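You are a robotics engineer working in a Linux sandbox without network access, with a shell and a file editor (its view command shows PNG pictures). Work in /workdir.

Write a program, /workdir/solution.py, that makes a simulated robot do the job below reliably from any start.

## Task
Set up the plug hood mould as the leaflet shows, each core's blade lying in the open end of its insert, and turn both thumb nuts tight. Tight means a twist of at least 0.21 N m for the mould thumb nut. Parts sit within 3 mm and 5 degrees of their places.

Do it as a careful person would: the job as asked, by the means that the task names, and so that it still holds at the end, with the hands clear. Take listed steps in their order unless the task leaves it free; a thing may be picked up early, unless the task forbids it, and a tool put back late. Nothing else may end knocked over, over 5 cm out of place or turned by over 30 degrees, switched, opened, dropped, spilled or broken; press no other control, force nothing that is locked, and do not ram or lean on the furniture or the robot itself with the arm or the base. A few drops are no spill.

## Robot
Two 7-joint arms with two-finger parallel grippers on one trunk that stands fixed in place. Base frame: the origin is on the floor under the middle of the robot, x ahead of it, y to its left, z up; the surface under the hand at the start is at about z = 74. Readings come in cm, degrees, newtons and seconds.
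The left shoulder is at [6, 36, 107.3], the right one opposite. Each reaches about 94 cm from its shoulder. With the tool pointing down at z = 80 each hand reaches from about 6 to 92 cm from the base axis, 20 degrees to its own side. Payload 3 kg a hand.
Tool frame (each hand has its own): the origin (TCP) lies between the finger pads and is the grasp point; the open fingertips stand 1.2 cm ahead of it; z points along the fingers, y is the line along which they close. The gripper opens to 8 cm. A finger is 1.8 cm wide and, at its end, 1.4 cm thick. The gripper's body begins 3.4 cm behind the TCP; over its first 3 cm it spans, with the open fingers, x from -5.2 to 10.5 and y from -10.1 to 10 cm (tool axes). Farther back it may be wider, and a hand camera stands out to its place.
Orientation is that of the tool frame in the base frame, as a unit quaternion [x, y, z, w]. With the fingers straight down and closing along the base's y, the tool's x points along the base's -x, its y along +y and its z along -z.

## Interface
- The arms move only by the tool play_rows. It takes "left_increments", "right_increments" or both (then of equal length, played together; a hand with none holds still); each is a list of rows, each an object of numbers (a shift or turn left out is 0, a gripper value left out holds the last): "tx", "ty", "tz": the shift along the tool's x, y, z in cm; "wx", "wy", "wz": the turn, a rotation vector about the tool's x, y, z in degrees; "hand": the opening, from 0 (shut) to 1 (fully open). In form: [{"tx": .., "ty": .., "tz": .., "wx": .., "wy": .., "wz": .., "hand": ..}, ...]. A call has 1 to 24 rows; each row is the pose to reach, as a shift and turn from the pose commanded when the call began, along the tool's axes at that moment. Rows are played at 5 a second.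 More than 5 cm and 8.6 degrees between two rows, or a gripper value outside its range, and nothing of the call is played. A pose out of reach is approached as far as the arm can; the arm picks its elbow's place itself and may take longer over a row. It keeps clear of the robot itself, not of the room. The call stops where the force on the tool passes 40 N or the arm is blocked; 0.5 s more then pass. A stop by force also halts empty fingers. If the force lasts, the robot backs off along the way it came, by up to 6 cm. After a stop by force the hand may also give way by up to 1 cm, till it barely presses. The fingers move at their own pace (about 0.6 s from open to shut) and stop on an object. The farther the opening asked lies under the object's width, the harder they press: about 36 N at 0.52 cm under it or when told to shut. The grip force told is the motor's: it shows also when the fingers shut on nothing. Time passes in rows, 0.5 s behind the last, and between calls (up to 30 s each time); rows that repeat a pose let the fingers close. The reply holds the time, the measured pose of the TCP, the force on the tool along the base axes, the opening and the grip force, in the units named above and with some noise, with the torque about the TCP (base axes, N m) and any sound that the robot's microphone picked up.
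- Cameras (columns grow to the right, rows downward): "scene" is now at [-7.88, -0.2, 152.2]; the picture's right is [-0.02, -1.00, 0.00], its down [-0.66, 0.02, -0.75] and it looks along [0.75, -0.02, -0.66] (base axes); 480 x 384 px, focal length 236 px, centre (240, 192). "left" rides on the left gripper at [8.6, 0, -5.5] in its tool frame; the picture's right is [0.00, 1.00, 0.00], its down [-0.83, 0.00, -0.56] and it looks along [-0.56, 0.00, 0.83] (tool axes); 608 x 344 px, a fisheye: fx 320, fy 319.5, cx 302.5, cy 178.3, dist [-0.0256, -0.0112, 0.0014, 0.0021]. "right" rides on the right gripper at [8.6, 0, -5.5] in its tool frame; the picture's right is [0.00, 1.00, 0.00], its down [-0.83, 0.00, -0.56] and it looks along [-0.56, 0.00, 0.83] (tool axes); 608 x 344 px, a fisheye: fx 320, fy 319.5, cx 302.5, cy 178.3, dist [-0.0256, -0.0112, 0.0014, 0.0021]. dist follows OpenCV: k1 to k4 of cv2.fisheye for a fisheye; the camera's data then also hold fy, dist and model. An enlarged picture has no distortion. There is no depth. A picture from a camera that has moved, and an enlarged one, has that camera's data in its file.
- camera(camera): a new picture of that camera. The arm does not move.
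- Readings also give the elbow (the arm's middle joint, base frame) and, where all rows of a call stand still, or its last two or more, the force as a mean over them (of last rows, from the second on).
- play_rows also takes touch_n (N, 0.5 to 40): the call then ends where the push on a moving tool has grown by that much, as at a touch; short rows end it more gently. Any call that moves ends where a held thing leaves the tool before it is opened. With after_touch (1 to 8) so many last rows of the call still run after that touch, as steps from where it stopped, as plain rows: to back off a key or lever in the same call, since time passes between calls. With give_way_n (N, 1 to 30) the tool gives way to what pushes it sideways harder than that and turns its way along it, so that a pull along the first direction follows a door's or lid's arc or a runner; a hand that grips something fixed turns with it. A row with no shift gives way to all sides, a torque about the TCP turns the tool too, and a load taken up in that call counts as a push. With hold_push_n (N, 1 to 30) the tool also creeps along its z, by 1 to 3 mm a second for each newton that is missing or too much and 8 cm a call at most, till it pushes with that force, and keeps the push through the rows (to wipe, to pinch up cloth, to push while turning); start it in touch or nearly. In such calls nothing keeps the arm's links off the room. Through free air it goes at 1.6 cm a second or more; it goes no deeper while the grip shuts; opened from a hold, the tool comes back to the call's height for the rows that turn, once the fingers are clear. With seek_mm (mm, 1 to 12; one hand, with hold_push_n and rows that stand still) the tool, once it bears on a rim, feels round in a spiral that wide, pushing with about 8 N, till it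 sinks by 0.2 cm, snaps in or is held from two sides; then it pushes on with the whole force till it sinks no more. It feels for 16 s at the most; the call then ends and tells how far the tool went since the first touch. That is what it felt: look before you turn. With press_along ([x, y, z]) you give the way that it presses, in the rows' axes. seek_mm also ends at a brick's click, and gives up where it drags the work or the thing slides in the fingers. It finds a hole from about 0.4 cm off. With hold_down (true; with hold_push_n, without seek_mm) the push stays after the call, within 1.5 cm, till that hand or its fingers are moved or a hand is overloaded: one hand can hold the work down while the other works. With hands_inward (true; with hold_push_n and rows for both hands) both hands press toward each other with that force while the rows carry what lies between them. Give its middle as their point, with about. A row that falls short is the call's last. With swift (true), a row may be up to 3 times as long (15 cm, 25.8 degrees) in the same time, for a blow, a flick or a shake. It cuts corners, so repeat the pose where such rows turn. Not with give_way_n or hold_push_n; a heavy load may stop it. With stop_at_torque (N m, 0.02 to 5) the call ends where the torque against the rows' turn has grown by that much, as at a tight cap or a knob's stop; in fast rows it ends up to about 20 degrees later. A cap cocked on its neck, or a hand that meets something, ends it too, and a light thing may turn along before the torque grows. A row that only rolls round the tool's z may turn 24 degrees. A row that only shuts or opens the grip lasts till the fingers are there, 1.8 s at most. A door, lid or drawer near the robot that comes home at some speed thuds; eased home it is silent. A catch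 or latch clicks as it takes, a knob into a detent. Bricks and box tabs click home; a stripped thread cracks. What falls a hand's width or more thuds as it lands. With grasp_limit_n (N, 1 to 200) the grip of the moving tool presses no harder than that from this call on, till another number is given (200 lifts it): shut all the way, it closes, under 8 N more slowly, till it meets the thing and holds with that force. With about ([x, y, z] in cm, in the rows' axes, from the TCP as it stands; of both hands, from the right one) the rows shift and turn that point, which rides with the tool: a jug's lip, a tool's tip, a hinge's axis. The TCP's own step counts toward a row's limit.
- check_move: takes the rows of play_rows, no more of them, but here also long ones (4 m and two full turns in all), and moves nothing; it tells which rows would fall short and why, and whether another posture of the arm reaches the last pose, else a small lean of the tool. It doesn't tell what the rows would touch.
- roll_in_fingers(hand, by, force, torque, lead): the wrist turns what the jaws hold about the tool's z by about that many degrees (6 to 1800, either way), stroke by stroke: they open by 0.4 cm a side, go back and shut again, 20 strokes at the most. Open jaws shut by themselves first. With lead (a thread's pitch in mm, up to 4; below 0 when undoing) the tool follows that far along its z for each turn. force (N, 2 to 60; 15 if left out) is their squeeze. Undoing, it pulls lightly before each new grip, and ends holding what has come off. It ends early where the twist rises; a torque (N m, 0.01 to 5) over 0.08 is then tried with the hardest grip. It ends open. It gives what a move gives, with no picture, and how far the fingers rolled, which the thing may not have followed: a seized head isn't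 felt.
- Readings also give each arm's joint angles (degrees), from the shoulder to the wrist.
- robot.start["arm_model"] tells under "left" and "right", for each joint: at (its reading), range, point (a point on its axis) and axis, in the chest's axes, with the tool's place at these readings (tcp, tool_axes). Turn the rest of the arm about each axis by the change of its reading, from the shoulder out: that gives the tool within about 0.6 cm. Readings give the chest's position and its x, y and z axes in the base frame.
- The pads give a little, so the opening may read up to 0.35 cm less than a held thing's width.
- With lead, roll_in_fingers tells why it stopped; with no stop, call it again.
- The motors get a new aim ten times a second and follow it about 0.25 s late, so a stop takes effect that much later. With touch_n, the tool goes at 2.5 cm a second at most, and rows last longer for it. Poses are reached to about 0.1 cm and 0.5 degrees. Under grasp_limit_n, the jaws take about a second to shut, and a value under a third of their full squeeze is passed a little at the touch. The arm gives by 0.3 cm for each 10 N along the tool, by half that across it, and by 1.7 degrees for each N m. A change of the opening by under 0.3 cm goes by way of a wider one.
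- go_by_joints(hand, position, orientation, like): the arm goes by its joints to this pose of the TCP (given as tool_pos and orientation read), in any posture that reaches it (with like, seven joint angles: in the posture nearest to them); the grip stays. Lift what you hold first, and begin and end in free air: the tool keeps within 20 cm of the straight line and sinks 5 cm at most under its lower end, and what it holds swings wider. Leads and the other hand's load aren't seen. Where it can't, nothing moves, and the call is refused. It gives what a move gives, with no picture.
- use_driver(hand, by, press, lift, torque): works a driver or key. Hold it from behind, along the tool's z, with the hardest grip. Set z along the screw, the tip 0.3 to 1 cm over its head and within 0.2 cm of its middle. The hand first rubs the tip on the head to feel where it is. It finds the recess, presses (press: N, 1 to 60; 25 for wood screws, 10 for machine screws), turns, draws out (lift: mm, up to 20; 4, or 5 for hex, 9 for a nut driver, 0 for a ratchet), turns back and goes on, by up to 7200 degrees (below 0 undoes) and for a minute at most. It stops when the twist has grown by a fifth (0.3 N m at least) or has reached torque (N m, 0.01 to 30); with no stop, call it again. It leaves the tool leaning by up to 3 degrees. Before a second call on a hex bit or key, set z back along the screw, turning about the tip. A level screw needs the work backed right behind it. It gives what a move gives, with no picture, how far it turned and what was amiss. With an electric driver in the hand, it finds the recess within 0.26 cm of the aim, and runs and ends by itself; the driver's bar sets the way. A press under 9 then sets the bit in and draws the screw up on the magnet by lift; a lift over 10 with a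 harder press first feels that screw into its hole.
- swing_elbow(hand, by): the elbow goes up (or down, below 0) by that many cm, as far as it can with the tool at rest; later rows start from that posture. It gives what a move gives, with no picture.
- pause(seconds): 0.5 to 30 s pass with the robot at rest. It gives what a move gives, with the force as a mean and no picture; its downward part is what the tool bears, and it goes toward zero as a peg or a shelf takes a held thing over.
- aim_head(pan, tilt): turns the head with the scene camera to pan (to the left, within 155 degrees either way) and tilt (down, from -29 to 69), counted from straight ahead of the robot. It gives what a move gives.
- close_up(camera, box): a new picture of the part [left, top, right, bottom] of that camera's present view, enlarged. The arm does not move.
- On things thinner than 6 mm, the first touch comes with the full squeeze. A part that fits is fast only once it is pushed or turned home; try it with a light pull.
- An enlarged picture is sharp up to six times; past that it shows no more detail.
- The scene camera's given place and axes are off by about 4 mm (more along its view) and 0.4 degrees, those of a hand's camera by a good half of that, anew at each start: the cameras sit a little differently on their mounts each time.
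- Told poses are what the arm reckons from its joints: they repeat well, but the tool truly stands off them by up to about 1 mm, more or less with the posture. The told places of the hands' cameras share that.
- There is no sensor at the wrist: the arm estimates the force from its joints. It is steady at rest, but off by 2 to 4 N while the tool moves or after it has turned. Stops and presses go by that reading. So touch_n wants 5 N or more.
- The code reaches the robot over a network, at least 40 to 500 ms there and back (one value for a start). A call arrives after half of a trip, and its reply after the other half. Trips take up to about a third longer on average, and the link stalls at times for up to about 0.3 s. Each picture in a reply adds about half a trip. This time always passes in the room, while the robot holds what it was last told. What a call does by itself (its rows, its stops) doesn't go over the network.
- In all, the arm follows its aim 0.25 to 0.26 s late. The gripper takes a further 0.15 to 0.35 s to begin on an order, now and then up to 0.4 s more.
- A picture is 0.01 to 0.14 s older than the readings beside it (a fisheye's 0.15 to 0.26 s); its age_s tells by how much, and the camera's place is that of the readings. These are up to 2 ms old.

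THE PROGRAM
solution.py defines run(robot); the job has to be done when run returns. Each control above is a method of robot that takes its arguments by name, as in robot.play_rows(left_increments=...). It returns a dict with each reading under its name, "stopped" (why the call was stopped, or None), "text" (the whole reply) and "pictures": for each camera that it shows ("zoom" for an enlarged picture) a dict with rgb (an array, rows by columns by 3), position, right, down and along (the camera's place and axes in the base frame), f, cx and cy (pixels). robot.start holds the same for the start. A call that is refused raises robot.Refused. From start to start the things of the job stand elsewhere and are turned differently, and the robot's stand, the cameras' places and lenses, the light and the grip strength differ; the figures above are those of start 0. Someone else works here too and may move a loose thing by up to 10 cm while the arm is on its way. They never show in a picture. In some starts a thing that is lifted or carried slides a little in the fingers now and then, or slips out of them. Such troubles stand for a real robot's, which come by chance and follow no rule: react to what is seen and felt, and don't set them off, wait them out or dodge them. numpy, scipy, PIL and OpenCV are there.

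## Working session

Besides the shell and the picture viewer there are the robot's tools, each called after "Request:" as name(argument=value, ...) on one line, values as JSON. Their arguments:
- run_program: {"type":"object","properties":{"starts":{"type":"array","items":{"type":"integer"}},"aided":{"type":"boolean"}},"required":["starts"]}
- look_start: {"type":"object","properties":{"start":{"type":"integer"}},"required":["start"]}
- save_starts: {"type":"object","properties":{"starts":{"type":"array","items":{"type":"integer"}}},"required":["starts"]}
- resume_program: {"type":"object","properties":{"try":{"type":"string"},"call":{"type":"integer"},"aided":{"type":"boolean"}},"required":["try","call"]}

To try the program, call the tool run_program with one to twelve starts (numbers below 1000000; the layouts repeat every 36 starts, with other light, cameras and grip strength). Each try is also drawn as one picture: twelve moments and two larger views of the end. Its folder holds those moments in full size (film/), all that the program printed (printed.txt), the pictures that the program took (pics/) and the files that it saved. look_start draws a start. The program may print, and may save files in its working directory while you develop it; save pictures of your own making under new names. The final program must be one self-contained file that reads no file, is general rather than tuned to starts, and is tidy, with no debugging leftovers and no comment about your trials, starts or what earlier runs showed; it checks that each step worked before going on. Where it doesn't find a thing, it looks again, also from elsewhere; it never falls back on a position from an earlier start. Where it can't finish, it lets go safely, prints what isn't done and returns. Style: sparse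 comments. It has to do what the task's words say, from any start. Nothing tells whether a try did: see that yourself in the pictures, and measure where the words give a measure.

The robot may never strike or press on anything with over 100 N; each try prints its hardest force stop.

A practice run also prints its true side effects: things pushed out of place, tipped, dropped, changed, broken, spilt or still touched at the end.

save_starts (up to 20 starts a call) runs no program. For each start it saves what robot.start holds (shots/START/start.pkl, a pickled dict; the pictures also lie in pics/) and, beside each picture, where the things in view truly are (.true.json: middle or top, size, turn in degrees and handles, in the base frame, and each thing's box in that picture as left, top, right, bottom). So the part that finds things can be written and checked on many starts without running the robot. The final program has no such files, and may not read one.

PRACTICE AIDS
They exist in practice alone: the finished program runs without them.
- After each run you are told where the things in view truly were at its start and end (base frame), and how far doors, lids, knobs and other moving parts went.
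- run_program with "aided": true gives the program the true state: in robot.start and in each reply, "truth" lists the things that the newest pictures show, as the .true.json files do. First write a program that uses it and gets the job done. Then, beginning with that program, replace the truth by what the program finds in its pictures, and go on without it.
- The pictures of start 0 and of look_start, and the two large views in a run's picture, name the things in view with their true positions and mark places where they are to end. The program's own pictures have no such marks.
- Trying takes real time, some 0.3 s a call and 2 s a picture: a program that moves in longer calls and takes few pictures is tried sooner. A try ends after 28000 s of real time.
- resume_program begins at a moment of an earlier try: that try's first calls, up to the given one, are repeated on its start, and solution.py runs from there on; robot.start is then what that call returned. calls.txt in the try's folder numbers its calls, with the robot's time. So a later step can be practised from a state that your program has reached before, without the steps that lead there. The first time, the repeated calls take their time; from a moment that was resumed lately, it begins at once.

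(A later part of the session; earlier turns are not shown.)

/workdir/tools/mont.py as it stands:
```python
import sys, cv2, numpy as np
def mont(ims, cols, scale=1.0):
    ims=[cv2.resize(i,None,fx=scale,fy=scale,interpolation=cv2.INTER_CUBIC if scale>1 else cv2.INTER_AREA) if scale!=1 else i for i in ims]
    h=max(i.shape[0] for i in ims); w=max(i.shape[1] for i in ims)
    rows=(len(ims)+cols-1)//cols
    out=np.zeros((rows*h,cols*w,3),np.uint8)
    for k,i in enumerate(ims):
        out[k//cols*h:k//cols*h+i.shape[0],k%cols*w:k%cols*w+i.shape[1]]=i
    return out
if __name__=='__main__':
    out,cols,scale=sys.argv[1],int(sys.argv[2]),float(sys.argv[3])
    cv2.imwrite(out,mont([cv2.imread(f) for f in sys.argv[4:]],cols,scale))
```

Request:
run_program(starts=[0], aided=true)

```text
start 0: the program ran to its end; ended at 123 s after 129 calls; force stops 0; side effects: none; picture: runs/005_start0/film.png
truly, at the start (base frame, cm): brass cavity insert middle [52.1, 13.1, 75.0], turned 157.0 degrees; wide core pin middle [58.8, -2.1, 75.6], turned 3.0 degrees; copper cavity insert middle [57.6, 7.9, 75.0], turned -95.0 degrees; slim core pin middle [54.9, -3.3, 75.6], turned 177.0 degrees; copper cavity insert middle [50.4, 5.0, 75.0], turned -80.0 degrees; slim core pin middle [55.2, -19.5, 75.6], turned -109.0 degrees; brass cavity insert middle [68.3, 19.2, 75.0], turned -88.0 degrees; wide core pin middle [86.9, -12.5, 75.6], turned -20.0 degrees; guide pin middle [87.6, 8.6, 76.1], turned -31.0 degrees; guide pin middle [93.6, 23.3, 76.1], turned -84.0 degrees; mould top plate middle [77.5, -3.6, 74.8], turned -88.0 degrees; sprue bush middle [54.7, -9.6, 75.2], turned -174.0 degrees; mould thumb nut middle [85.0, 31.1, 74.8], turned -171.0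 degrees; mould thumb nut middle [62.3, -20.6, 74.8], turned -65.0 degrees; mould bolster middle [68.0, -1.0, 77.6], turned -90.0 degrees; nylon spacer middle [65.0, -33.9, 78.3], turned -90.0 degrees
truly, at the end (base frame, cm): brass cavity insert middle [52.1, 13.1, 75.0], turned 157.0 degrees; wide core pin middle [58.8, -2.1, 75.6], turned 3.0 degrees; copper cavity insert middle [57.6, 7.9, 75.0], turned -95.0 degrees; slim core pin middle [54.9, -3.3, 75.6], turned 177.0 degrees; copper cavity insert middle [50.4, 5.0, 75.0], turned -80.0 degrees; slim core pin middle [55.2, -19.5, 75.6], turned -109.0 degrees; brass cavity insert middle [68.3, 19.2, 75.0], turned -88.0 degrees; wide core pin middle [86.9, -12.5, 75.6], turned -20.0 degrees; guide pin middle [87.6, 8.6, 76.1], turned -31.0 degrees; guide pin middle [93.6, 23.3, 76.1], turned -84.0 degrees; mould top plate middle [77.5, -3.6, 74.8], turned -88.0 degrees; sprue bush middle [54.7, -9.6, 75.2], turned -174.0 degrees; mould thumb nut middle [85.0, 31.1, 74.8], turned -171.0 degrees; mould thumb nut middle [62.3, -20.6, 74.8], turned -65.0 degrees; mould bolster middle [68.0, -1.0, 77.6], turned -90.0 degrees; guide pin block middle [83.0, 18.7, 74.9], turned -90.0 degrees
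imes; it has an f, cx and cy of its own (608, 608, 3)
wide 90 0 [58.8 -4.8 86.6] [1.0, 31.3, 30.9, 112.6, -23.7, 42.3, -43.8] 3.46 times; it has an f, cx and cy of its own (608, 608, 3)
wide 0 0 [56.1 -2.1 86.6] [63.7, 30.0, -30.6, 114.5, 22.8, 41.4, 18.9] 3.46 times; it has an f, cx and cy of its own (608, 608, 3)
wide 0 -30 [46.4 -2.1 86. ] [104.3, 31.4, -53.9, 143.9, 21.6, -0.7, 36.9] 4.38 times; it has an f, cx and cy of its own (608, 608, 3)
slim 0 34 [ 59.1 -19.5  90.3] [18.9, 32.9, -5.2, 95.2, 10.2, 85.4, 9.8] 3.93 times; it has an f, cx and cy of its own (608, 608, 3)
slim 90 0 [ 55.2 -22.2  86.6] [-37.8, 22.8, 51.4, 133.7, -31.0, 35.9, -52.7] 3.46 times; it has an f, cx and cy of its own (608, 608, 3)
slim 0 0 [ 52.5 -19.5  86.6] [26.4, 11.5, -6.6, 138.9, 2.9, 29.8, 17.4] 3.46 times; it has an f, cx and cy of its own (608, 608, 3)
slim 0 -30 [ 42.8 -19.5  86. ] [-53.9, -48.7, 105.9, 155.3, 111.9, 21.0, -45.4] 4.38 times; it has an f, cx and cy of its own (608, 608, 3)
bush 0 34 [58.6 -9.6 89.9] [-115.1, -58.0, 118.6, 84.2, 50.3, 103.3, -3.8] 3.92 times; it has an f, cx and cy of its own (608, 608, 3)
bush 90 0 [ 54.7 -12.3  86.2] [-92.9, -37.4, 118.8, 125.7, 48.5, 45.7, -96.6] 3.46 times; it has an f, cx and cy of its own (608, 608, 3)
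bush 0 0 [52.  -9.6 86.2] [1.7, 19.0, 27.1, 131.0, -15.5, 33.0, 40.5] 3.46 times; it has an f, cx and cy of its own (608, 608, 3)
bush 0 -30 [42.3 -9.6 85.6] [-67.8, -26.3, 111.6, 159.1, -8.6, -9.8, 59.2] 4.38 times; it has an f, cx and cy of its own (608, 608, 3)
nut 0 34 [ 66.2 -20.6  89.5] [38.8, 54.6, -41.6, 71.4, 33.6, 100.6, -3.9] 3.92 times; it has an f, cx and cy of its own (608, 608, 3)
nut 90 0 [ 62.3 -23.3  85.8] [-9.0, 25.0, 21.6, 121.1, -15.1, 36.6, -66.8] 3.46 times; it has an f, cx and cy of its own (608, 608, 3)
nut 0 0 [ 59.6 -20.6  85.8] [49.6, 24.8, -33.0, 124.8, 23.0, 36.4, 0.0] 3.46 times; it has an f, cx and cy of its own (608, 608, 3)
nut 0 -30 [ 49.9 -20.6  85.2] [59.8, 17.5, -31.0, 157.4, 19.5, -19.5, 12.1] 4.38 times; it has an f, cx and cy of its own (608, 608, 3)
refused pin 0 0 it found no way there; nothing moved
pin 0 -30 [75.2  8.6 86.5] [47.3, 56.5, -18.4, 73.4, -7.2, 28.0, 45.8] 4.38 times; it has an f, cx and cy of its own (608, 608, 3)
refused plate 0 20 it found no way there; nothing moved
refused plate 0 20 it found no way there; nothing moved
leaflet 0 -30 [ 74.1   2.  101.9] [54.4, 36.4, -29.0, 88.4, 0.7, 33.3, 33.5] 1.11 times; it has an f, cx and cy of its own (608, 608, 3)
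```

```bash
cd /workdir; cat runs/005_start0/printed.txt | cut -c1-150| head -20; python3 - <<'EOF'
import sys,pickle,cv2; sys.path.insert(0,'tools')
from mont import mont
V=pickle.load(open('runs/005_start0/views.pkl','rb'))
for i,v in enumerate(V): print(i,v[:3],v[5]['f'],v[5]['cx'],v[5]['cy'],v[5]['along'],v[4]['along'])
cv2.imwrite('tmp/a.png',mont([v[5]['rgb'][:,:,::-1] for v in V[:9]],3))
cv2.imwrite('tmp/b.png',mont([v[5]['rgb'][100:508,100:508,::-1] for v in V[9:25]],4,1.1))
cv2.imwrite('tmp/c.png',mont([v[5]['rgb'][100:508,100:508,::-1] for v in V[25:34]],5,1.))
EOF
```

```text
refused bolster 0 34 it found no way there; nothing moved
refused bolster 0 34 it found no way there; nothing moved
bolster 0 0 [65.3  7.5 88. ] [40.8, 45.7, -6.1, 78.8, 5.6, 55.7, 33.4] 2.20 times; it has an f, cx and cy of its own (608, 608, 3)
refused bolster 0 34 it found no way there; nothing moved
bolster 0 0 [65.3 -1.  88. ] [36.4, 37.2, -6.9, 93.8, 5.7, 49.3, 27.2] 2.20 times; it has an f, cx and cy of its own (608, 608, 3)
refused bolster 0 34 it found no way there; nothing moved
bolster 0 0 [65.3 -9.5 88. ] [31.3, 31.0, -7.9, 104.5, 5.9, 44.8, 20.3] 2.20 times; it has an f, cx and cy of its own (608, 608, 3)
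bolster 60 0 [65.5 -5.3 90.4] [1.5, 35.9, 29.9, 97.9, -21.8, 52.2, -19.7] 1.33 times; it has an f, cx and cy of its own (608, 608, 3)
bolster -60 0 [65.5  3.3 90.4] [42.9, 40.0, -12.1, 85.8, 9.5, 55.3, 88.1] 1.33 times; it has an f, cx and cy of its own (608, 608, 3)
brass 0 34 [56.  13.1 89.7] [29.2, 64.0, 20.1, 45.3, 4.3, 98.2, 42.2] 3.92 times; it has an f, cx and cy of its own (608, 608, 3)
brass 90 0 [52.1 10.4 86. ] [12.7, 40.3, 36.5, 102.0, -31.1, 48.0, -25.9] 3.46 times; it has an f, cx and cy of its own (608, 608, 3)
brass 0 0 [49.4 13.1 86. ] [50.1, 33.7, -1.7, 102.9, 1.6, 43.4, 47.6] 3.46 times; it has an f, cx and cy of its own (608, 608, 3)
brass 0 -30 [39.7 13.1 85.4] [105.7, 35.0, -46.8, 127.2, -10.5, 15.2, 77.2] 4.38 times; it has an f, cx and cy of its own (608, 608, 3)
refused copper 0 34 it found no way there; nothing moved
copper 90 0 [57.6  5.2 86. ] [25.8, 35.4, 14.2, 101.5, -11.6, 44.4, -44.2] 3.46 times; it has an f, cx and cy of its own (608, 608, 3)
copper 0 0 [54.9  7.9 86. ] [78.7, 43.4, -42.0, 100.6, 36.2, 50.4, 20.5] 3.46 times; it has an f, cx and cy of its own (608, 608, 3)
copper 0 -30 [45.2  7.9 85.4] [111.0, 43.7, -54.4, 129.0, 32.4, 11.9, 38.1] 4.38 times; it has an f, cx and cy of its own (608, 608, 3)
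wide 0 34 [62.7 -2.1 90.3] [38.8, 55.4, -22.3, 59.4, 30.0, 101.0, 17.2] 3.92 times; it has an f, cx and cy of its own (608, 608, 3)
wide 90 0 [58.8 -4.8 86.6] [1.0, 31.3, 30.9, 112.6, -23.7, 42.3, -43.8] 3.46 times; it has an f, cx and cy of its own (608, 608, 3)
wide 0 0 [56.1 -2.1 86.6] [63.7, 30.0, -30.6, 114.5, 22.8, 41.4, 18.9] 3.46 times; it has an f, cx and cy of its own (608, 608, 3)
0 ('bolster', 0, 0) 705.5 305.8 304.1 [ 0.562   0.0033 -0.8272] [ 0.562   0.0033 -0.8272]
1 ('bolster', 0, 0) 705.5 303.9 306.2 [ 0.5625  0.0023 -0.8268] [ 0.5625  0.0023 -0.8268]
2 ('bolster', 0, 0) 705.1 305.7 303.8 [ 0.5622  0.0027 -0.827 ] [ 0.5622  0.0027 -0.8271]
3 ('bolster', 60, 0) 425.8 303.1 303.2 [ 0.2789  0.4861 -0.8282] [ 0.2789  0.4861 -0.8282]
4 ('bolster', -60, 0) 425.9 304.3 304.5 [ 0.2806 -0.4852 -0.8281] [ 0.2806 -0.4853 -0.8281]
5 ('brass', 0, 34) 1255.4 305.0 305.5 [ 3.2e-03  5.0e-04 -1.0e+00] [ 3.2e-03  5.0e-04 -1.0e+00]
6 ('brass', 90, 0) 1107.3 301.1 305.8 [ 0.0019  0.5638 -0.8259] [ 0.0019  0.5638 -0.8259]
7 ('brass', 0, 0) 1108.2 306.3 307.3 [ 0.5607  0.0013 -0.8281] [ 0.5607  0.0013 -0.8281]
8 ('brass', 0, -30) 1403.0 301.9 302.6 [ 0.8995 -0.0012 -0.4369] [ 0.8995 -0.0011 -0.4369]
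9 ('copper', 90, 0) 1107.3 301.1 308.2 [ 4.000e-04  5.651e-01 -8.251e-01] [ 4.000e-04  5.651e-01 -8.251e-01]
10 ('copper', 0, 0) 1107.3 304.1 307.7 [ 0.5653 -0.0019 -0.8249] [ 0.5653 -0.0019 -0.8249]
11 ('copper', 0, -30) 1403.0 301.9 302.6 [ 0.8996 -0.0011 -0.4368] [ 0.8996 -0.0011 -0.4367]
12 ('wide', 0, 34) 1255.4 306.6 303.6 [ 0.0014  0.003  -1.    ] [ 0.0013  0.003  -1.    ]
13 ('wide', 90, 0) 1107.3 300.6 300.8 [ 0.0027  0.561  -0.8278] [ 0.0027  0.561  -0.8278]
14 ('wide', 0, 0) 1107.3 308.5 309.0 [ 0.5612  0.004  -0.8276] [ 0.5612  0.004  -0.8276]
15 ('wide', 0, -30) 1401.5 305.4 306.3 [ 0.8999  0.0034 -0.4361] [ 0.8999  0.0034 -0.4361]
16 ('slim', 0, 34) 1256.6 299.6 306.9 [ 0.0069 -0.0031 -1.    ] [ 0.0069 -0.0031 -1.    ]
17 ('slim', 90, 0) 1108.2 302.8 304.3 [-0.0037  0.563  -0.8264] [-0.0037  0.563  -0.8264]
18 ('slim', 0, 0) 1108.2 302.8 303.3 [ 0.5608  0.0017 -0.8279] [ 0.5608  0.0017 -0.8279]
19 ('slim', 0, -30) 1401.5 307.9 303.2 [ 0.8984  0.0028 -0.439 ] [ 0.8984  0.0028 -0.439 ]
20 ('bush', 0, 34) 1255.4 302.7 305.5 [ 0.0051 -0.002  -1.    ] [ 0.005 -0.002 -1.   ]
21 ('bush', 90, 0) 1107.3 305.1 308.2 [-0.0037  0.5661 -0.8243] [-0.0037  0.5661 -0.8243]
22 ('bush', 0, 0) 1108.2 306.3 302.8 [ 0.5606  0.0034 -0.8281] [ 0.5606  0.0034 -0.8281]
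23 ('bush', 0, -30) 1403.0 301.9 306.3 [ 0.901  -0.0019 -0.4337] [ 0.9011 -0.0019 -0.4337]
24 ('nut', 0, 34) 1254.3 305.8 306.3 [ 0.0065 -0.0011 -1.    ] [ 0.0065 -0.0011 -1.    ]
25 ('nut', 90, 0) 1108.2 302.4 303.8 [-0.001   0.5626 -0.8268] [-0.001   0.5626 -0.8268]
26 ('nut', 0, 0) 1108.2 308.2 304.6 [ 0.5594  0.0046 -0.8288] [ 0.5594  0.0046 -0.8289]
27 ('nut', 0, -30) 1403.0 308.8 307.6 [ 0.9013  0.0029 -0.4333] [ 0.9013  0.0029 -0.4333]
28 ('pin', 0, -30) 1403.0 306.3 304.4 [ 0.9001  0.0026 -0.4356] [ 0.9001  0.0026 -0.4356]
29 ('leaflet', 0, -30) 355.5 304.4 304.3 [ 9.002e-01  6.000e-04 -4.355e-01] [ 9.002e-01  6.000e-04 -4.354e-01]
```

View /workdir/tmp/a.png

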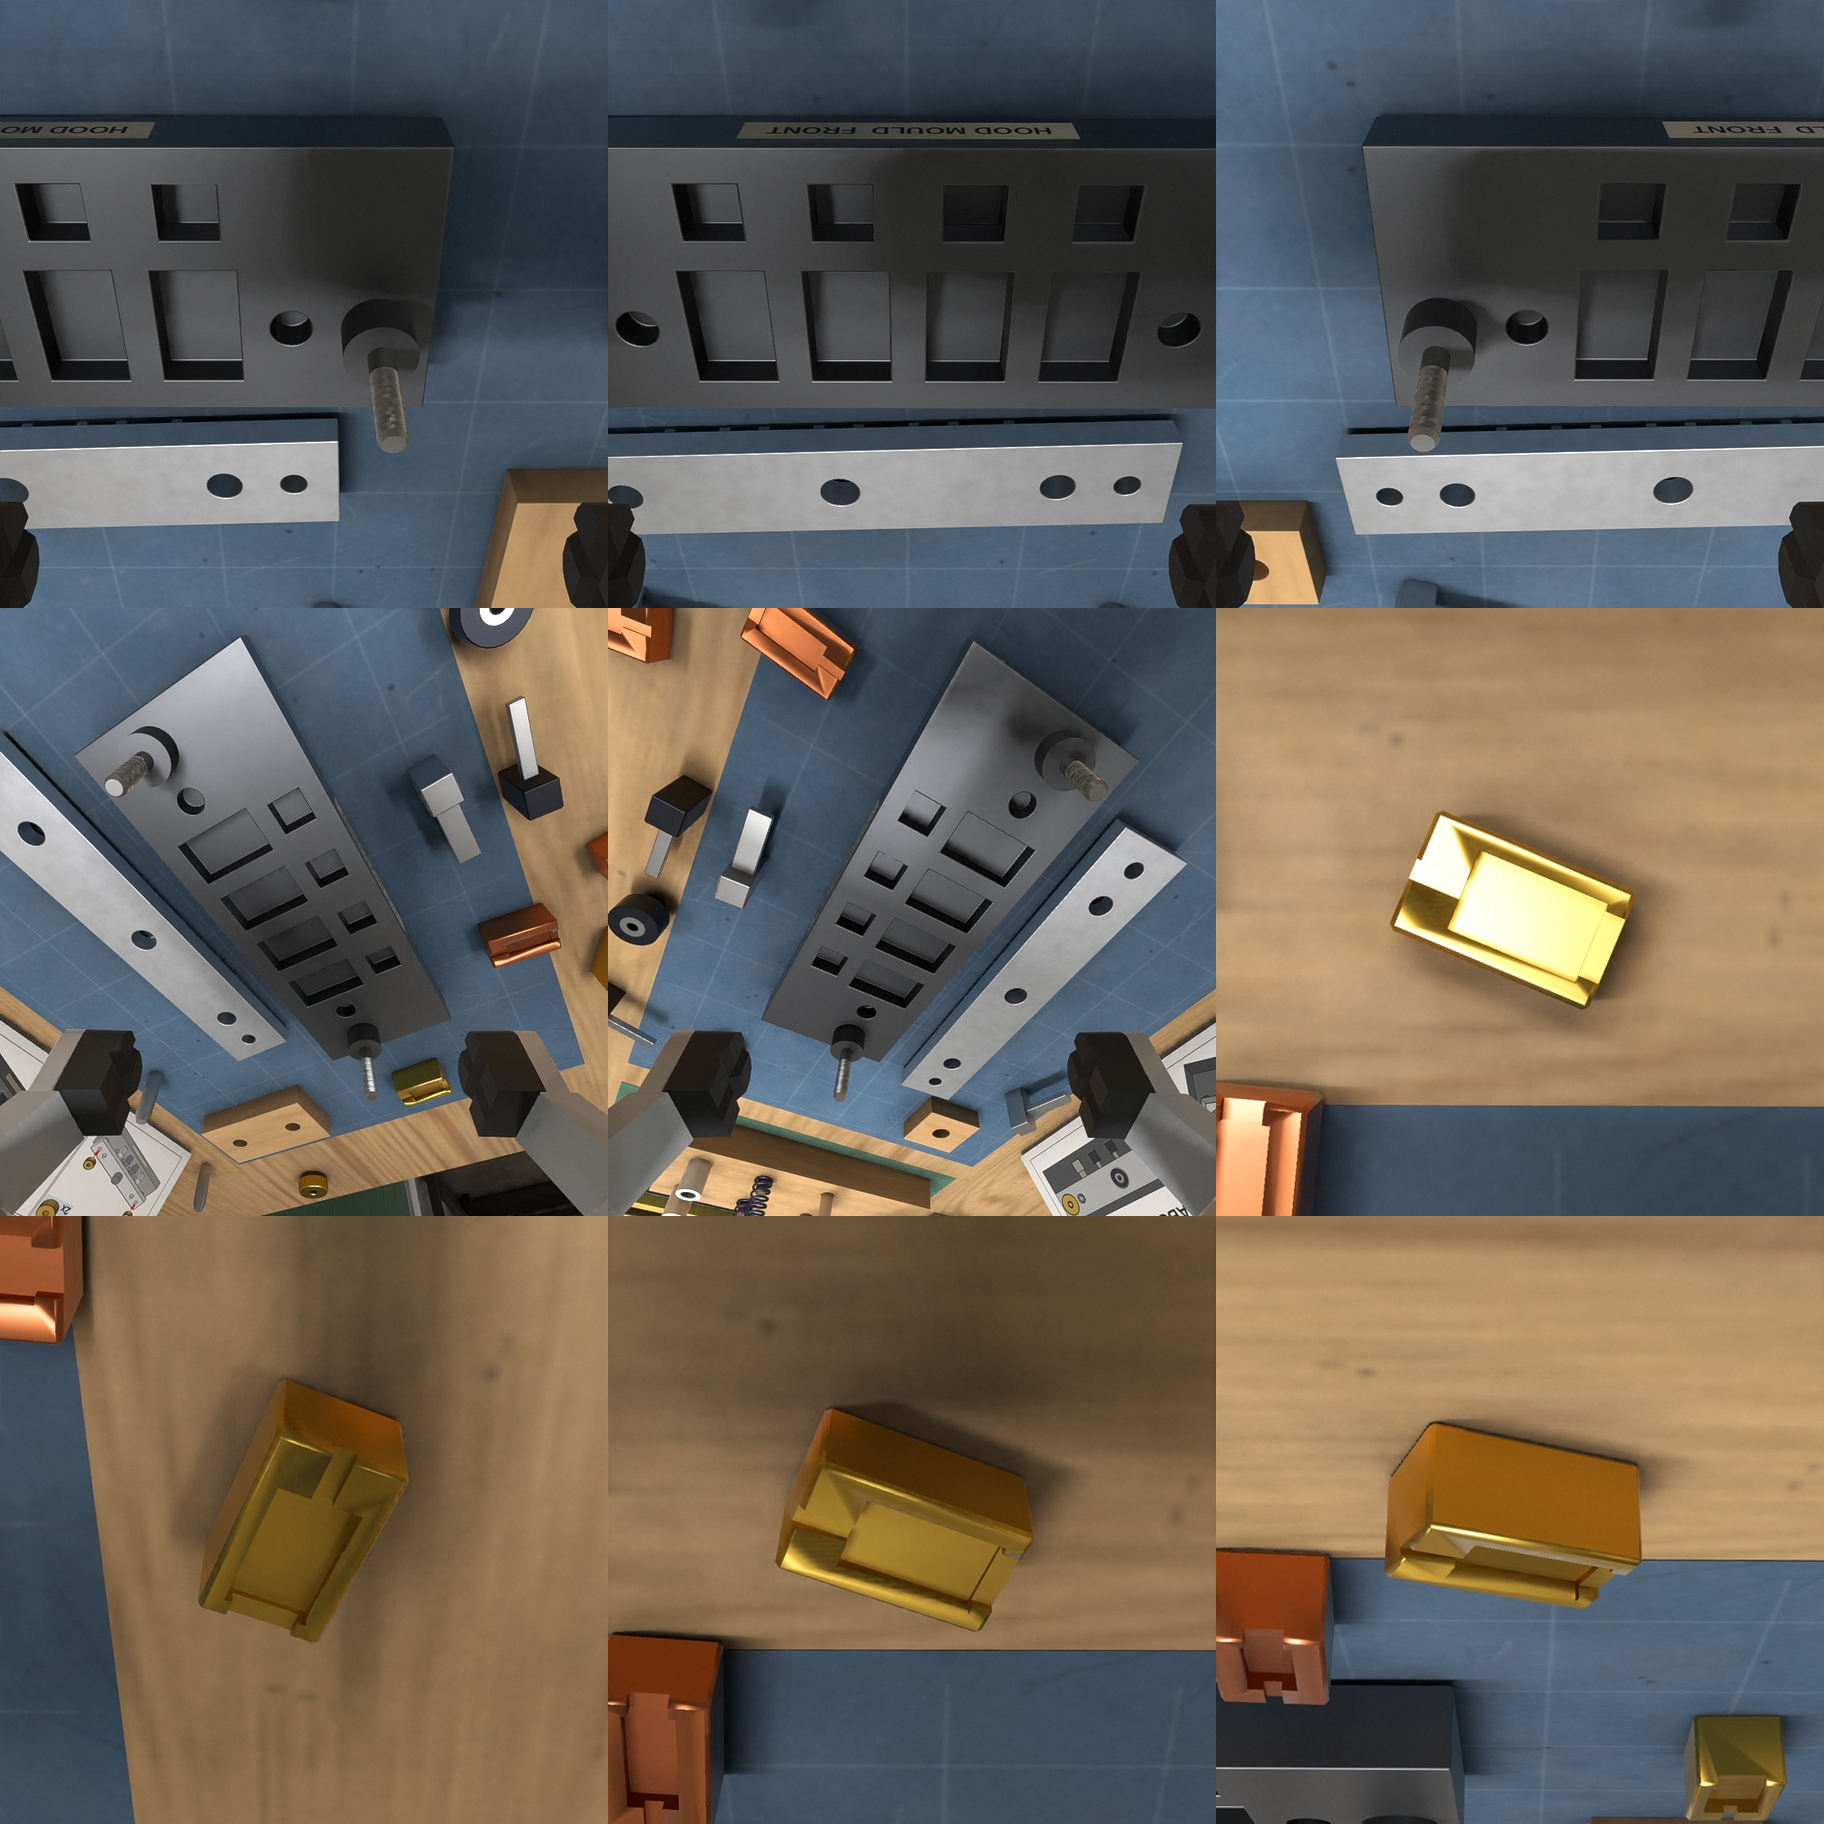

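View /workdir/tmp/b.png

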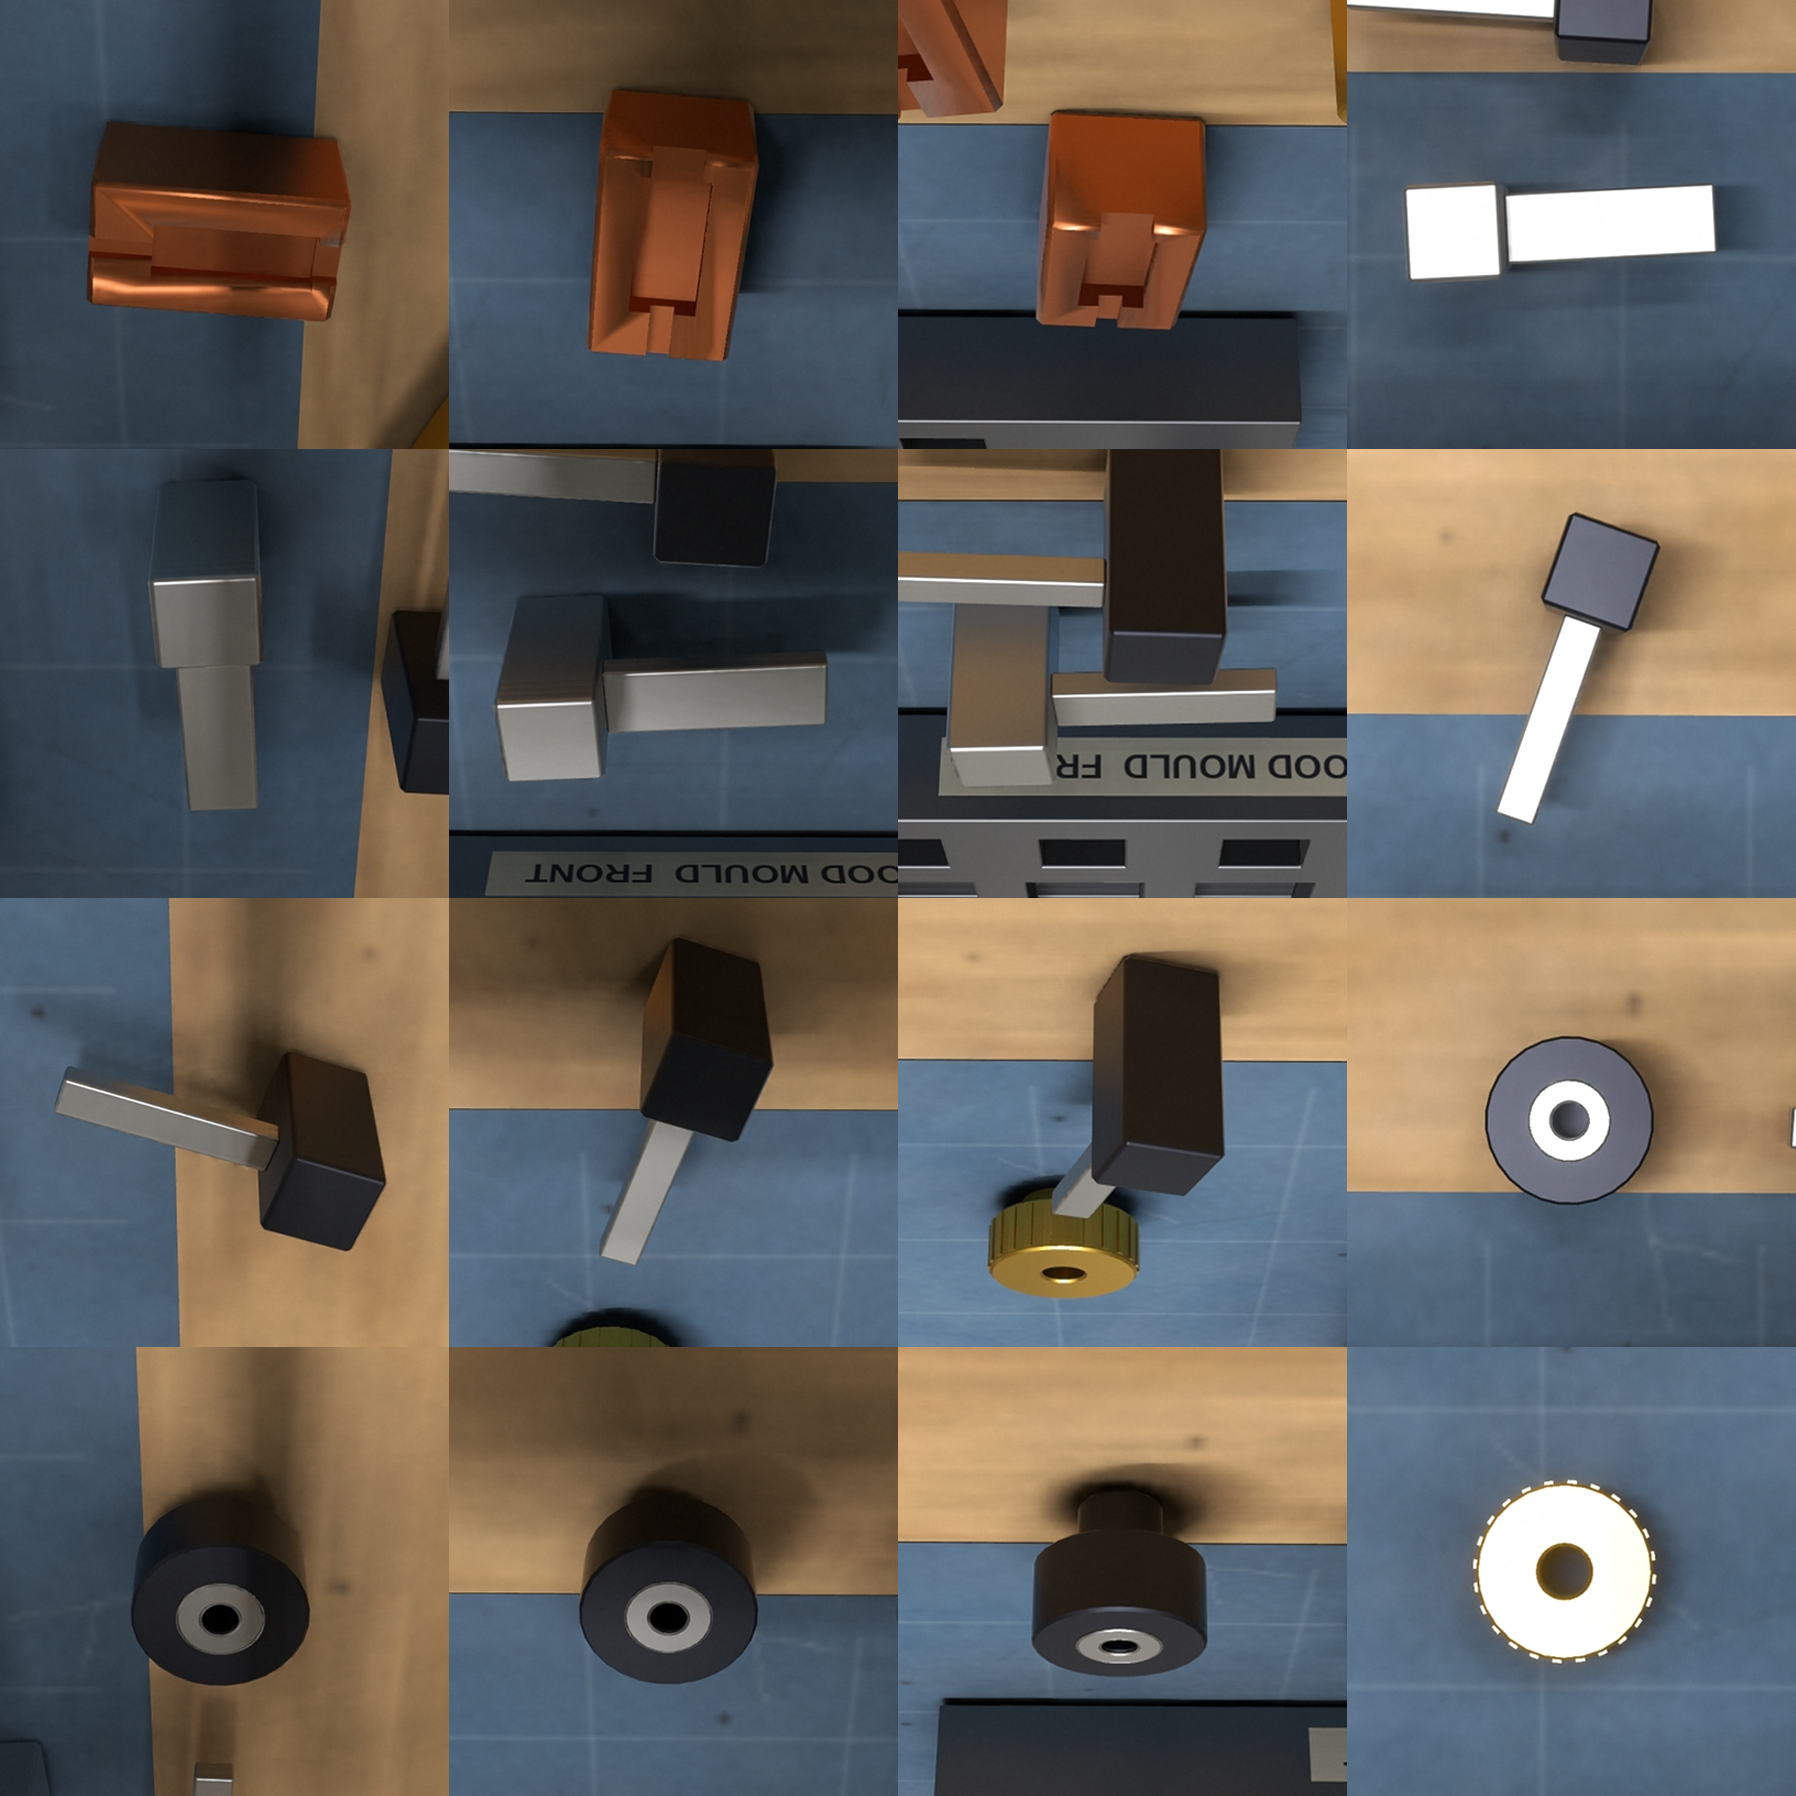

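View /workdir/tmp/c.png

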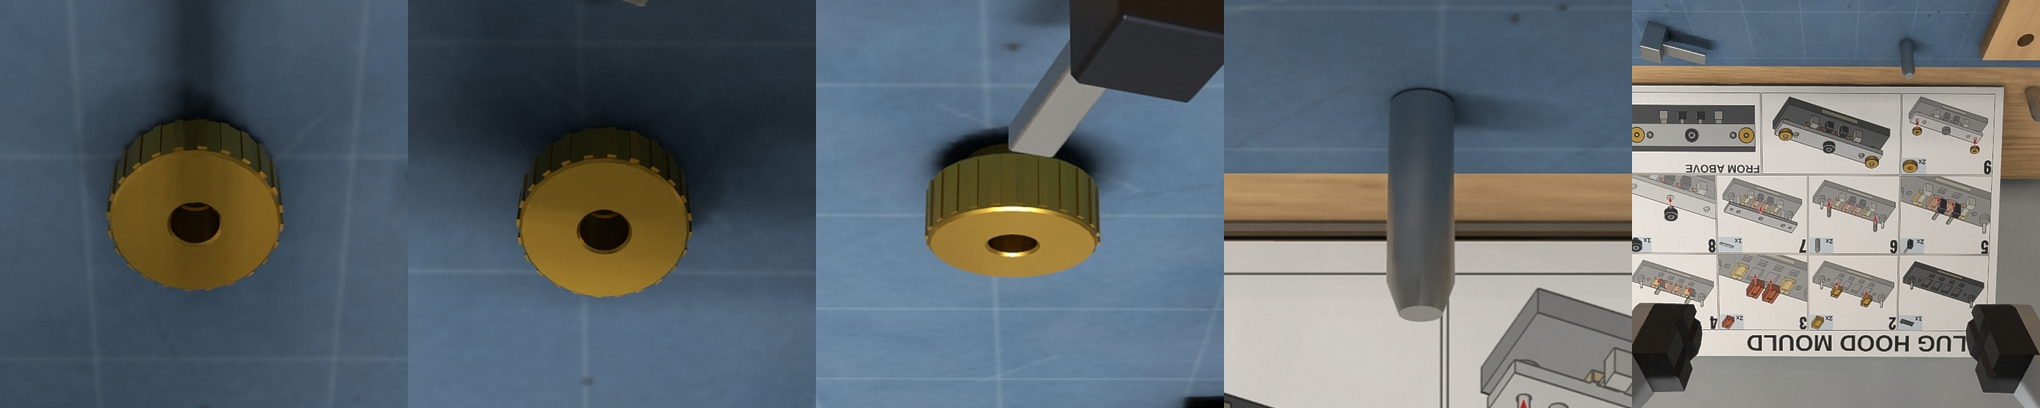

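```bash
cd /workdir; cat > solution.py <<'EOF'
import numpy as np, pickle, cv2
from scipy.spatial.transform import Rotation as R
DOWN=R.from_quat([0,1,0,0])
def run(robot):
    out=[]
    robot.go_by_joints(hand='right',position=[40,-45,105],orientation=[0,1,0,0])
    r=robot.aim_head(pan=0,tilt=25)
    p=robot.camera(camera='scene')['pictures']['scene']
    C=p['position']; a,d,rt=p['along'],p['down'],p['right']
    X=C+a*70
    # tool z along picture down
    for name,xa in (('front',-a),('side',-rt),('back',a)):
        Rt=R.from_matrix(np.stack([xa,np.cross(d,xa),d],1))
        try:
            r=robot.go_by_joints(hand='left',position=X.tolist(),orientation=Rt.as_quat().tolist())
        except robot.Refused as e:
            print(name,e); continue
        for g in (1,0.5,0.2,0):
            r=robot.play_rows(left_increments=[{'hand':g}]*3)
            print(name,g,r['text'],r['pictures'].keys())
            z=robot.close_up(camera='scene',box=[200,140,280,204])
            out.append((name,g,{k:v for k,v in r.items() if k!='pictures'},z['pictures']['zoom']))
        z=robot.close_up(camera='scene',box=[140,50,340,210])
        out.append((name,g,{k:v for k,v in r.items() if k!='pictures'},z['pictures']['zoom']))
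    print(robot.check_move(left_increments=[{'tx':30},{'tx':60,'wz':100}]))
    print(robot.check_move(left_increments=[{'tx':3}]))
    pickle.dump(out,open('views.pkl','wb'))
EOF
```

```text
(no output)
```

Request:
run_program(starts=[0])

```text
start 0: the program ran to its end; ended at 4 s after 8 calls; force stops 0; side effects: none; picture: runs/006_start0/film.png
truly, at the start (base frame, cm): brass cavity insert middle [52.1, 13.1, 75.0], turned 157.0 degrees; wide core pin middle [58.8, -2.1, 75.6], turned 3.0 degrees; copper cavity insert middle [57.6, 7.9, 75.0], turned -95.0 degrees; slim core pin middle [54.9, -3.3, 75.6], turned 177.0 degrees; copper cavity insert middle [50.4, 5.0, 75.0], turned -80.0 degrees; slim core pin middle [55.2, -19.5, 75.6], turned -109.0 degrees; brass cavity insert middle [68.3, 19.2, 75.0], turned -88.0 degrees; wide core pin middle [86.9, -12.5, 75.6], turned -20.0 degrees; guide pin middle [87.6, 8.6, 76.1], turned -31.0 degrees; guide pin middle [93.6, 23.3, 76.1], turned -84.0 degrees; mould top plate middle [77.5, -3.6, 74.8], turned -88.0 degrees; sprue bush middle [54.7, -9.6, 75.2], turned -174.0 degrees; mould thumb nut middle [85.0, 31.1, 74.8], turned -171.0 degrees; mould thumb nut middle [62.3, -20.6, 74.8], turned -65.0 degrees; mould bolster middle [68.0, -1.0, 77.6], turned -90.0 degrees; nylon spacer middle [65.0, -33.9, 78.3], turned -90.0 degrees
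truly, at the end (base frame, cm): brass cavity insert middle [52.1, 13.1, 75.0], turned 157.0 degrees; wide core pin middle [58.8, -2.1, 75.6], turned 3.0 degrees; copper cavity insert middle [57.6, 7.9, 75.0], turned -95.0 degrees; slim core pin middle [54.9, -3.3, 75.6], turned 177.0 degrees; copper cavity insert middle [50.4, 5.0, 75.0], turned -80.0 degrees; slim core pin middle [55.2, -19.5, 75.6], turned -109.0 degrees; brass cavity insert middle [68.3, 19.2, 75.0], turned -88.0 degrees; wide core pin middle [86.9, -12.5, 75.6], turned -20.0 degrees; guide pin middle [87.6, 8.6, 76.1], turned -31.0 degrees; guide pin middle [93.6, 23.3, 76.1], turned -84.0 degrees; mould top plate middle [77.5, -3.6, 74.8], turned -88.0 degrees; sprue bush middle [54.7, -9.6, 75.2], turned -174.0 degrees; mould thumb nut middle [85.0, 31.1, 74.8], turned -171.0 degrees; mould thumb nut middle [62.3, -20.6, 74.8], turned -65.0 degrees; nylon spacer middle [65.0, -39.5, 78.3], turned -90.0 degrees; nylon spacer middle [65.0, -33.9, 78.3], turned -90.0 degrees
front it found no way there; nothing moved
side it found no way there; nothing moved
back it found no way there; nothing moved
{'stopped': None, 'text': "left hand would fall short: row 1, 2 (row 1: the arm would meet the robot's body; short by 10.5 cm and 0.0 degrees; no clear posture reaches the last pose from here; it does with the tool turned by [15.0, -3.0, 0.0] degrees about the base axes)", 'left hand would fall short': "row 1, 2 (row 1: the arm would meet the robot's body; short by 10.5 cm and 0.0 degrees; no clear posture reaches the last pose from here; it does with the tool turned by [15.0, -3.0, 0.0] degrees about the base axes)", 'pictures': {}}
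{'stopped': None, 'text': 'every row is in reach', 'every row is in reach': '', 'pictures': {}}
```

```bash
cd /workdir; cat > solution.py <<'EOF'
import numpy as np, pickle, cv2
from scipy.spatial.transform import Rotation as R
DOWN=R.from_quat([0,1,0,0])
CAM=np.array([8.55,0,-5.5])
def run(robot):
    out=[]
    X=np.array([55,18,92.])
    Rt=R.from_euler('z',90,degrees=True)*DOWN*R.from_euler('y',-55.8,degrees=True)
    pos=X+[0,-36,2]-Rt.apply(CAM)
    r=robot.go_by_joints(hand='right',position=pos.tolist(),orientation=Rt.as_quat().tolist())
    for name,yaw in (('side',0),('back',-90),('side2',-180)):
        Rt=R.from_euler('z',yaw,degrees=True)*DOWN
        try:
            r=robot.go_by_joints(hand='left',position=X.tolist(),orientation=Rt.as_quat().tolist())
        except robot.Refused as e:
            print(name,e); continue
        for g in ((1,0.55,0.22,0) if name=='back' else (0.22,)):
            r=robot.play_rows(left_increments=[{'hand':g}]*3)
            print(name,g,r['time_s'],r['left_gripper_width'],r['left_joint angles'],r['pictures'].keys())
            z=robot.close_up(camera='right',box=[302-65,178-65,302+65,178+65])
            out.append((name,g,{k:v for k,v in r.items() if k!='pictures'},z['pictures']['zoom']))
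        z=robot.close_up(camera='right',box=[302-160,178-160,302+160,178+160])
        out.append((name,g,{k:v for k,v in r.items() if k!='pictures'},z['pictures']['zoom']))
    print(r['text'])
    pickle.dump(out,open('views.pkl','wb'))
EOF
```

```text
(no output)
```

Request:
run_program(starts=[0], aided=true)

```text
start 0: the program ran to its end; ended at 23 s after 19 calls; force stops 0; side effects: none; picture: runs/007_start0/film.png
truly, at the start (base frame, cm): brass cavity insert middle [52.1, 13.1, 75.0], turned 157.0 degrees; wide core pin middle [58.8, -2.1, 75.6], turned 3.0 degrees; copper cavity insert middle [57.6, 7.9, 75.0], turned -95.0 degrees; slim core pin middle [54.9, -3.3, 75.6], turned 177.0 degrees; copper cavity insert middle [50.4, 5.0, 75.0], turned -80.0 degrees; slim core pin middle [55.2, -19.5, 75.6], turned -109.0 degrees; brass cavity insert middle [68.3, 19.2, 75.0], turned -88.0 degrees; wide core pin middle [86.9, -12.5, 75.6], turned -20.0 degrees; guide pin middle [87.6, 8.6, 76.1], turned -31.0 degrees; guide pin middle [93.6, 23.3, 76.1], turned -84.0 degrees; mould top plate middle [77.5, -3.6, 74.8], turned -88.0 degrees; sprue bush middle [54.7, -9.6, 75.2], turned -174.0 degrees; mould thumb nut middle [85.0, 31.1, 74.8], turned -171.0 degrees; mould thumb nut middle [62.3, -20.6, 74.8], turned -65.0 degrees; mould bolster middle [68.0, -1.0, 77.6], turned -90.0 degrees; nylon spacer middle [65.0, -33.9, 78.3], turned -90.0 degrees
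truly, at the end (base frame, cm): brass cavity insert middle [52.1, 13.1, 75.0], turned 157.0 degrees; wide core pin middle [58.8, -2.1, 75.6], turned 3.0 degrees; copper cavity insert middle [57.6, 7.9, 75.0], turned -95.0 degrees; slim core pin middle [54.9, -3.3, 75.6], turned 177.0 degrees; copper cavity insert middle [50.4, 5.0, 75.0], turned -80.0 degrees; slim core pin middle [55.2, -19.5, 75.6], turned -109.0 degrees; brass cavity insert middle [68.3, 19.2, 75.0], turned -88.0 degrees; wide core pin middle [86.9, -12.5, 75.6], turned -20.0 degrees; guide pin middle [87.6, 8.6, 76.1], turned -31.0 degrees; guide pin middle [93.6, 23.3, 76.1], turned -84.0 degrees; mould top plate middle [77.5, -3.6, 74.8], turned -88.0 degrees; sprue bush middle [54.7, -9.6, 75.2], turned -174.0 degrees; mould thumb nut middle [85.0, 31.1, 74.8], turned -171.0 degrees; mould thumb nut middle [62.3, -20.6, 74.8], turned -65.0 degrees; mould bolster middle [68.0, -1.0, 77.6], turned -90.0 degrees; guide pin block middle [83.0, 18.7, 74.9], turned -90.0 degrees
side 0.22 8.0 1.76 [17.8, 8.5, 2.3, 132.6, -0.2, 39.0, 20.4] dict_keys([])
back 1 13.3 8.0 [-6.0, 9.5, 26.1, 132.3, -6.4, 39.4, -65.3] dict_keys([])
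back 0.55 15.1 4.41 [-6.0, 9.5, 26.1, 132.3, -6.4, 39.4, -65.3] dict_keys([])
back 0.22 16.8 1.81 [-6.0, 9.5, 26.1, 132.3, -6.4, 39.4, -65.3] dict_keys([])
back 0 18.4 0.0 [-6.0, 9.5, 26.1, 132.3, -6.4, 39.4, -65.3] dict_keys([])
side2 0.22 22.8 1.81 [-47.1, 22.5, 67.3, 131.0, -30.5, 44.2, -138.4] dict_keys([])
time_s: 22.8
left_tool_pos: [55.0, 18.01, 91.97]
left_orientation: [1.0, 0.001, -0.001, 0.0]
left_contact_force: [-2.5, -1.3, 1.0]
left_mean force: [-2.49, -1.28, 0.97]
left_wrist_torque: [0.31, -0.09, -0.1]
left_gripper_width: 1.81
left_gripper_force: 0.1
left_joint angles: [-47.1, 22.5, 67.3, 131.0, -30.5, 44.2, -138.4]
left_elbow: [21.83, 41.8, 135.29]
right_tool_pos: [55.02, -8.65, 97.94]
right_orientation: [-0.624, 0.626, 0.33, 0.332]
right_contact_force: [2.7, -0.6, 2.4]
right_mean force: [2.58, -0.56, 2.47]
right_wrist_torque: [-0.33, 0.05, 0.48]
right_gripper_width: 8.0
right_gripper_force: 0.0
right_joint angles: [7.5, 8.1, 10.4, 130.6, 76.0, 52.8, -128.5]
right_elbow: [18.2, -32.88, 137.41]
left joints allow a turn about the tool's z of: [90.0, -270.0]
chest position: [0.01, -0.01, 107.28]
chest axes: [[1.0, 0.0, 0.0], [0.0, 1.0, 0.0], [0.0, 0.0, 1.0]]
head pan, tilt: [-1.4, 41.0]
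```

```bash
cd /workdir; python3 - <<'EOF'
import sys,pickle,cv2,numpy as np; sys.path.insert(0,'tools')
from mont import mont
from scipy.spatial.transform import Rotation as R
V=pickle.load(open('runs/007_start0/views.pkl','rb'))
ims=[]
for name,g,r,p in V:
    im=np.ascontiguousarray(p['rgb'][:,:,::-1]); im=(255*(im/255.)**0.6).astype(np.uint8)
    T=np.array(r['left_tool_pos'])
    def pr(X):
        d=X-p['position']; return (int(round(p['cx']+p['f']*(d@p['right'])/(d@p['along']))),int(round(p['cy']+p['f']*(d@p['down'])/(d@p['along']))))
    st=1 if p['f']>1000 else 2
    for a in range(-14,15,st):
        for b in range(-4,24,st):
            cv2.circle(im,pr(T+[a,0,b]),2 if a==0 or b==0 else 1,(0,0,255) if a==0 or b==0 else (0,255,0),-1)
    ims.append(im[::-1,::-1].copy())
cv2.imwrite('tmp/a.png',mont([ims[i] for i in (0,1,2,3,4,6)],3))
EOF
```

```text
(no output)
```

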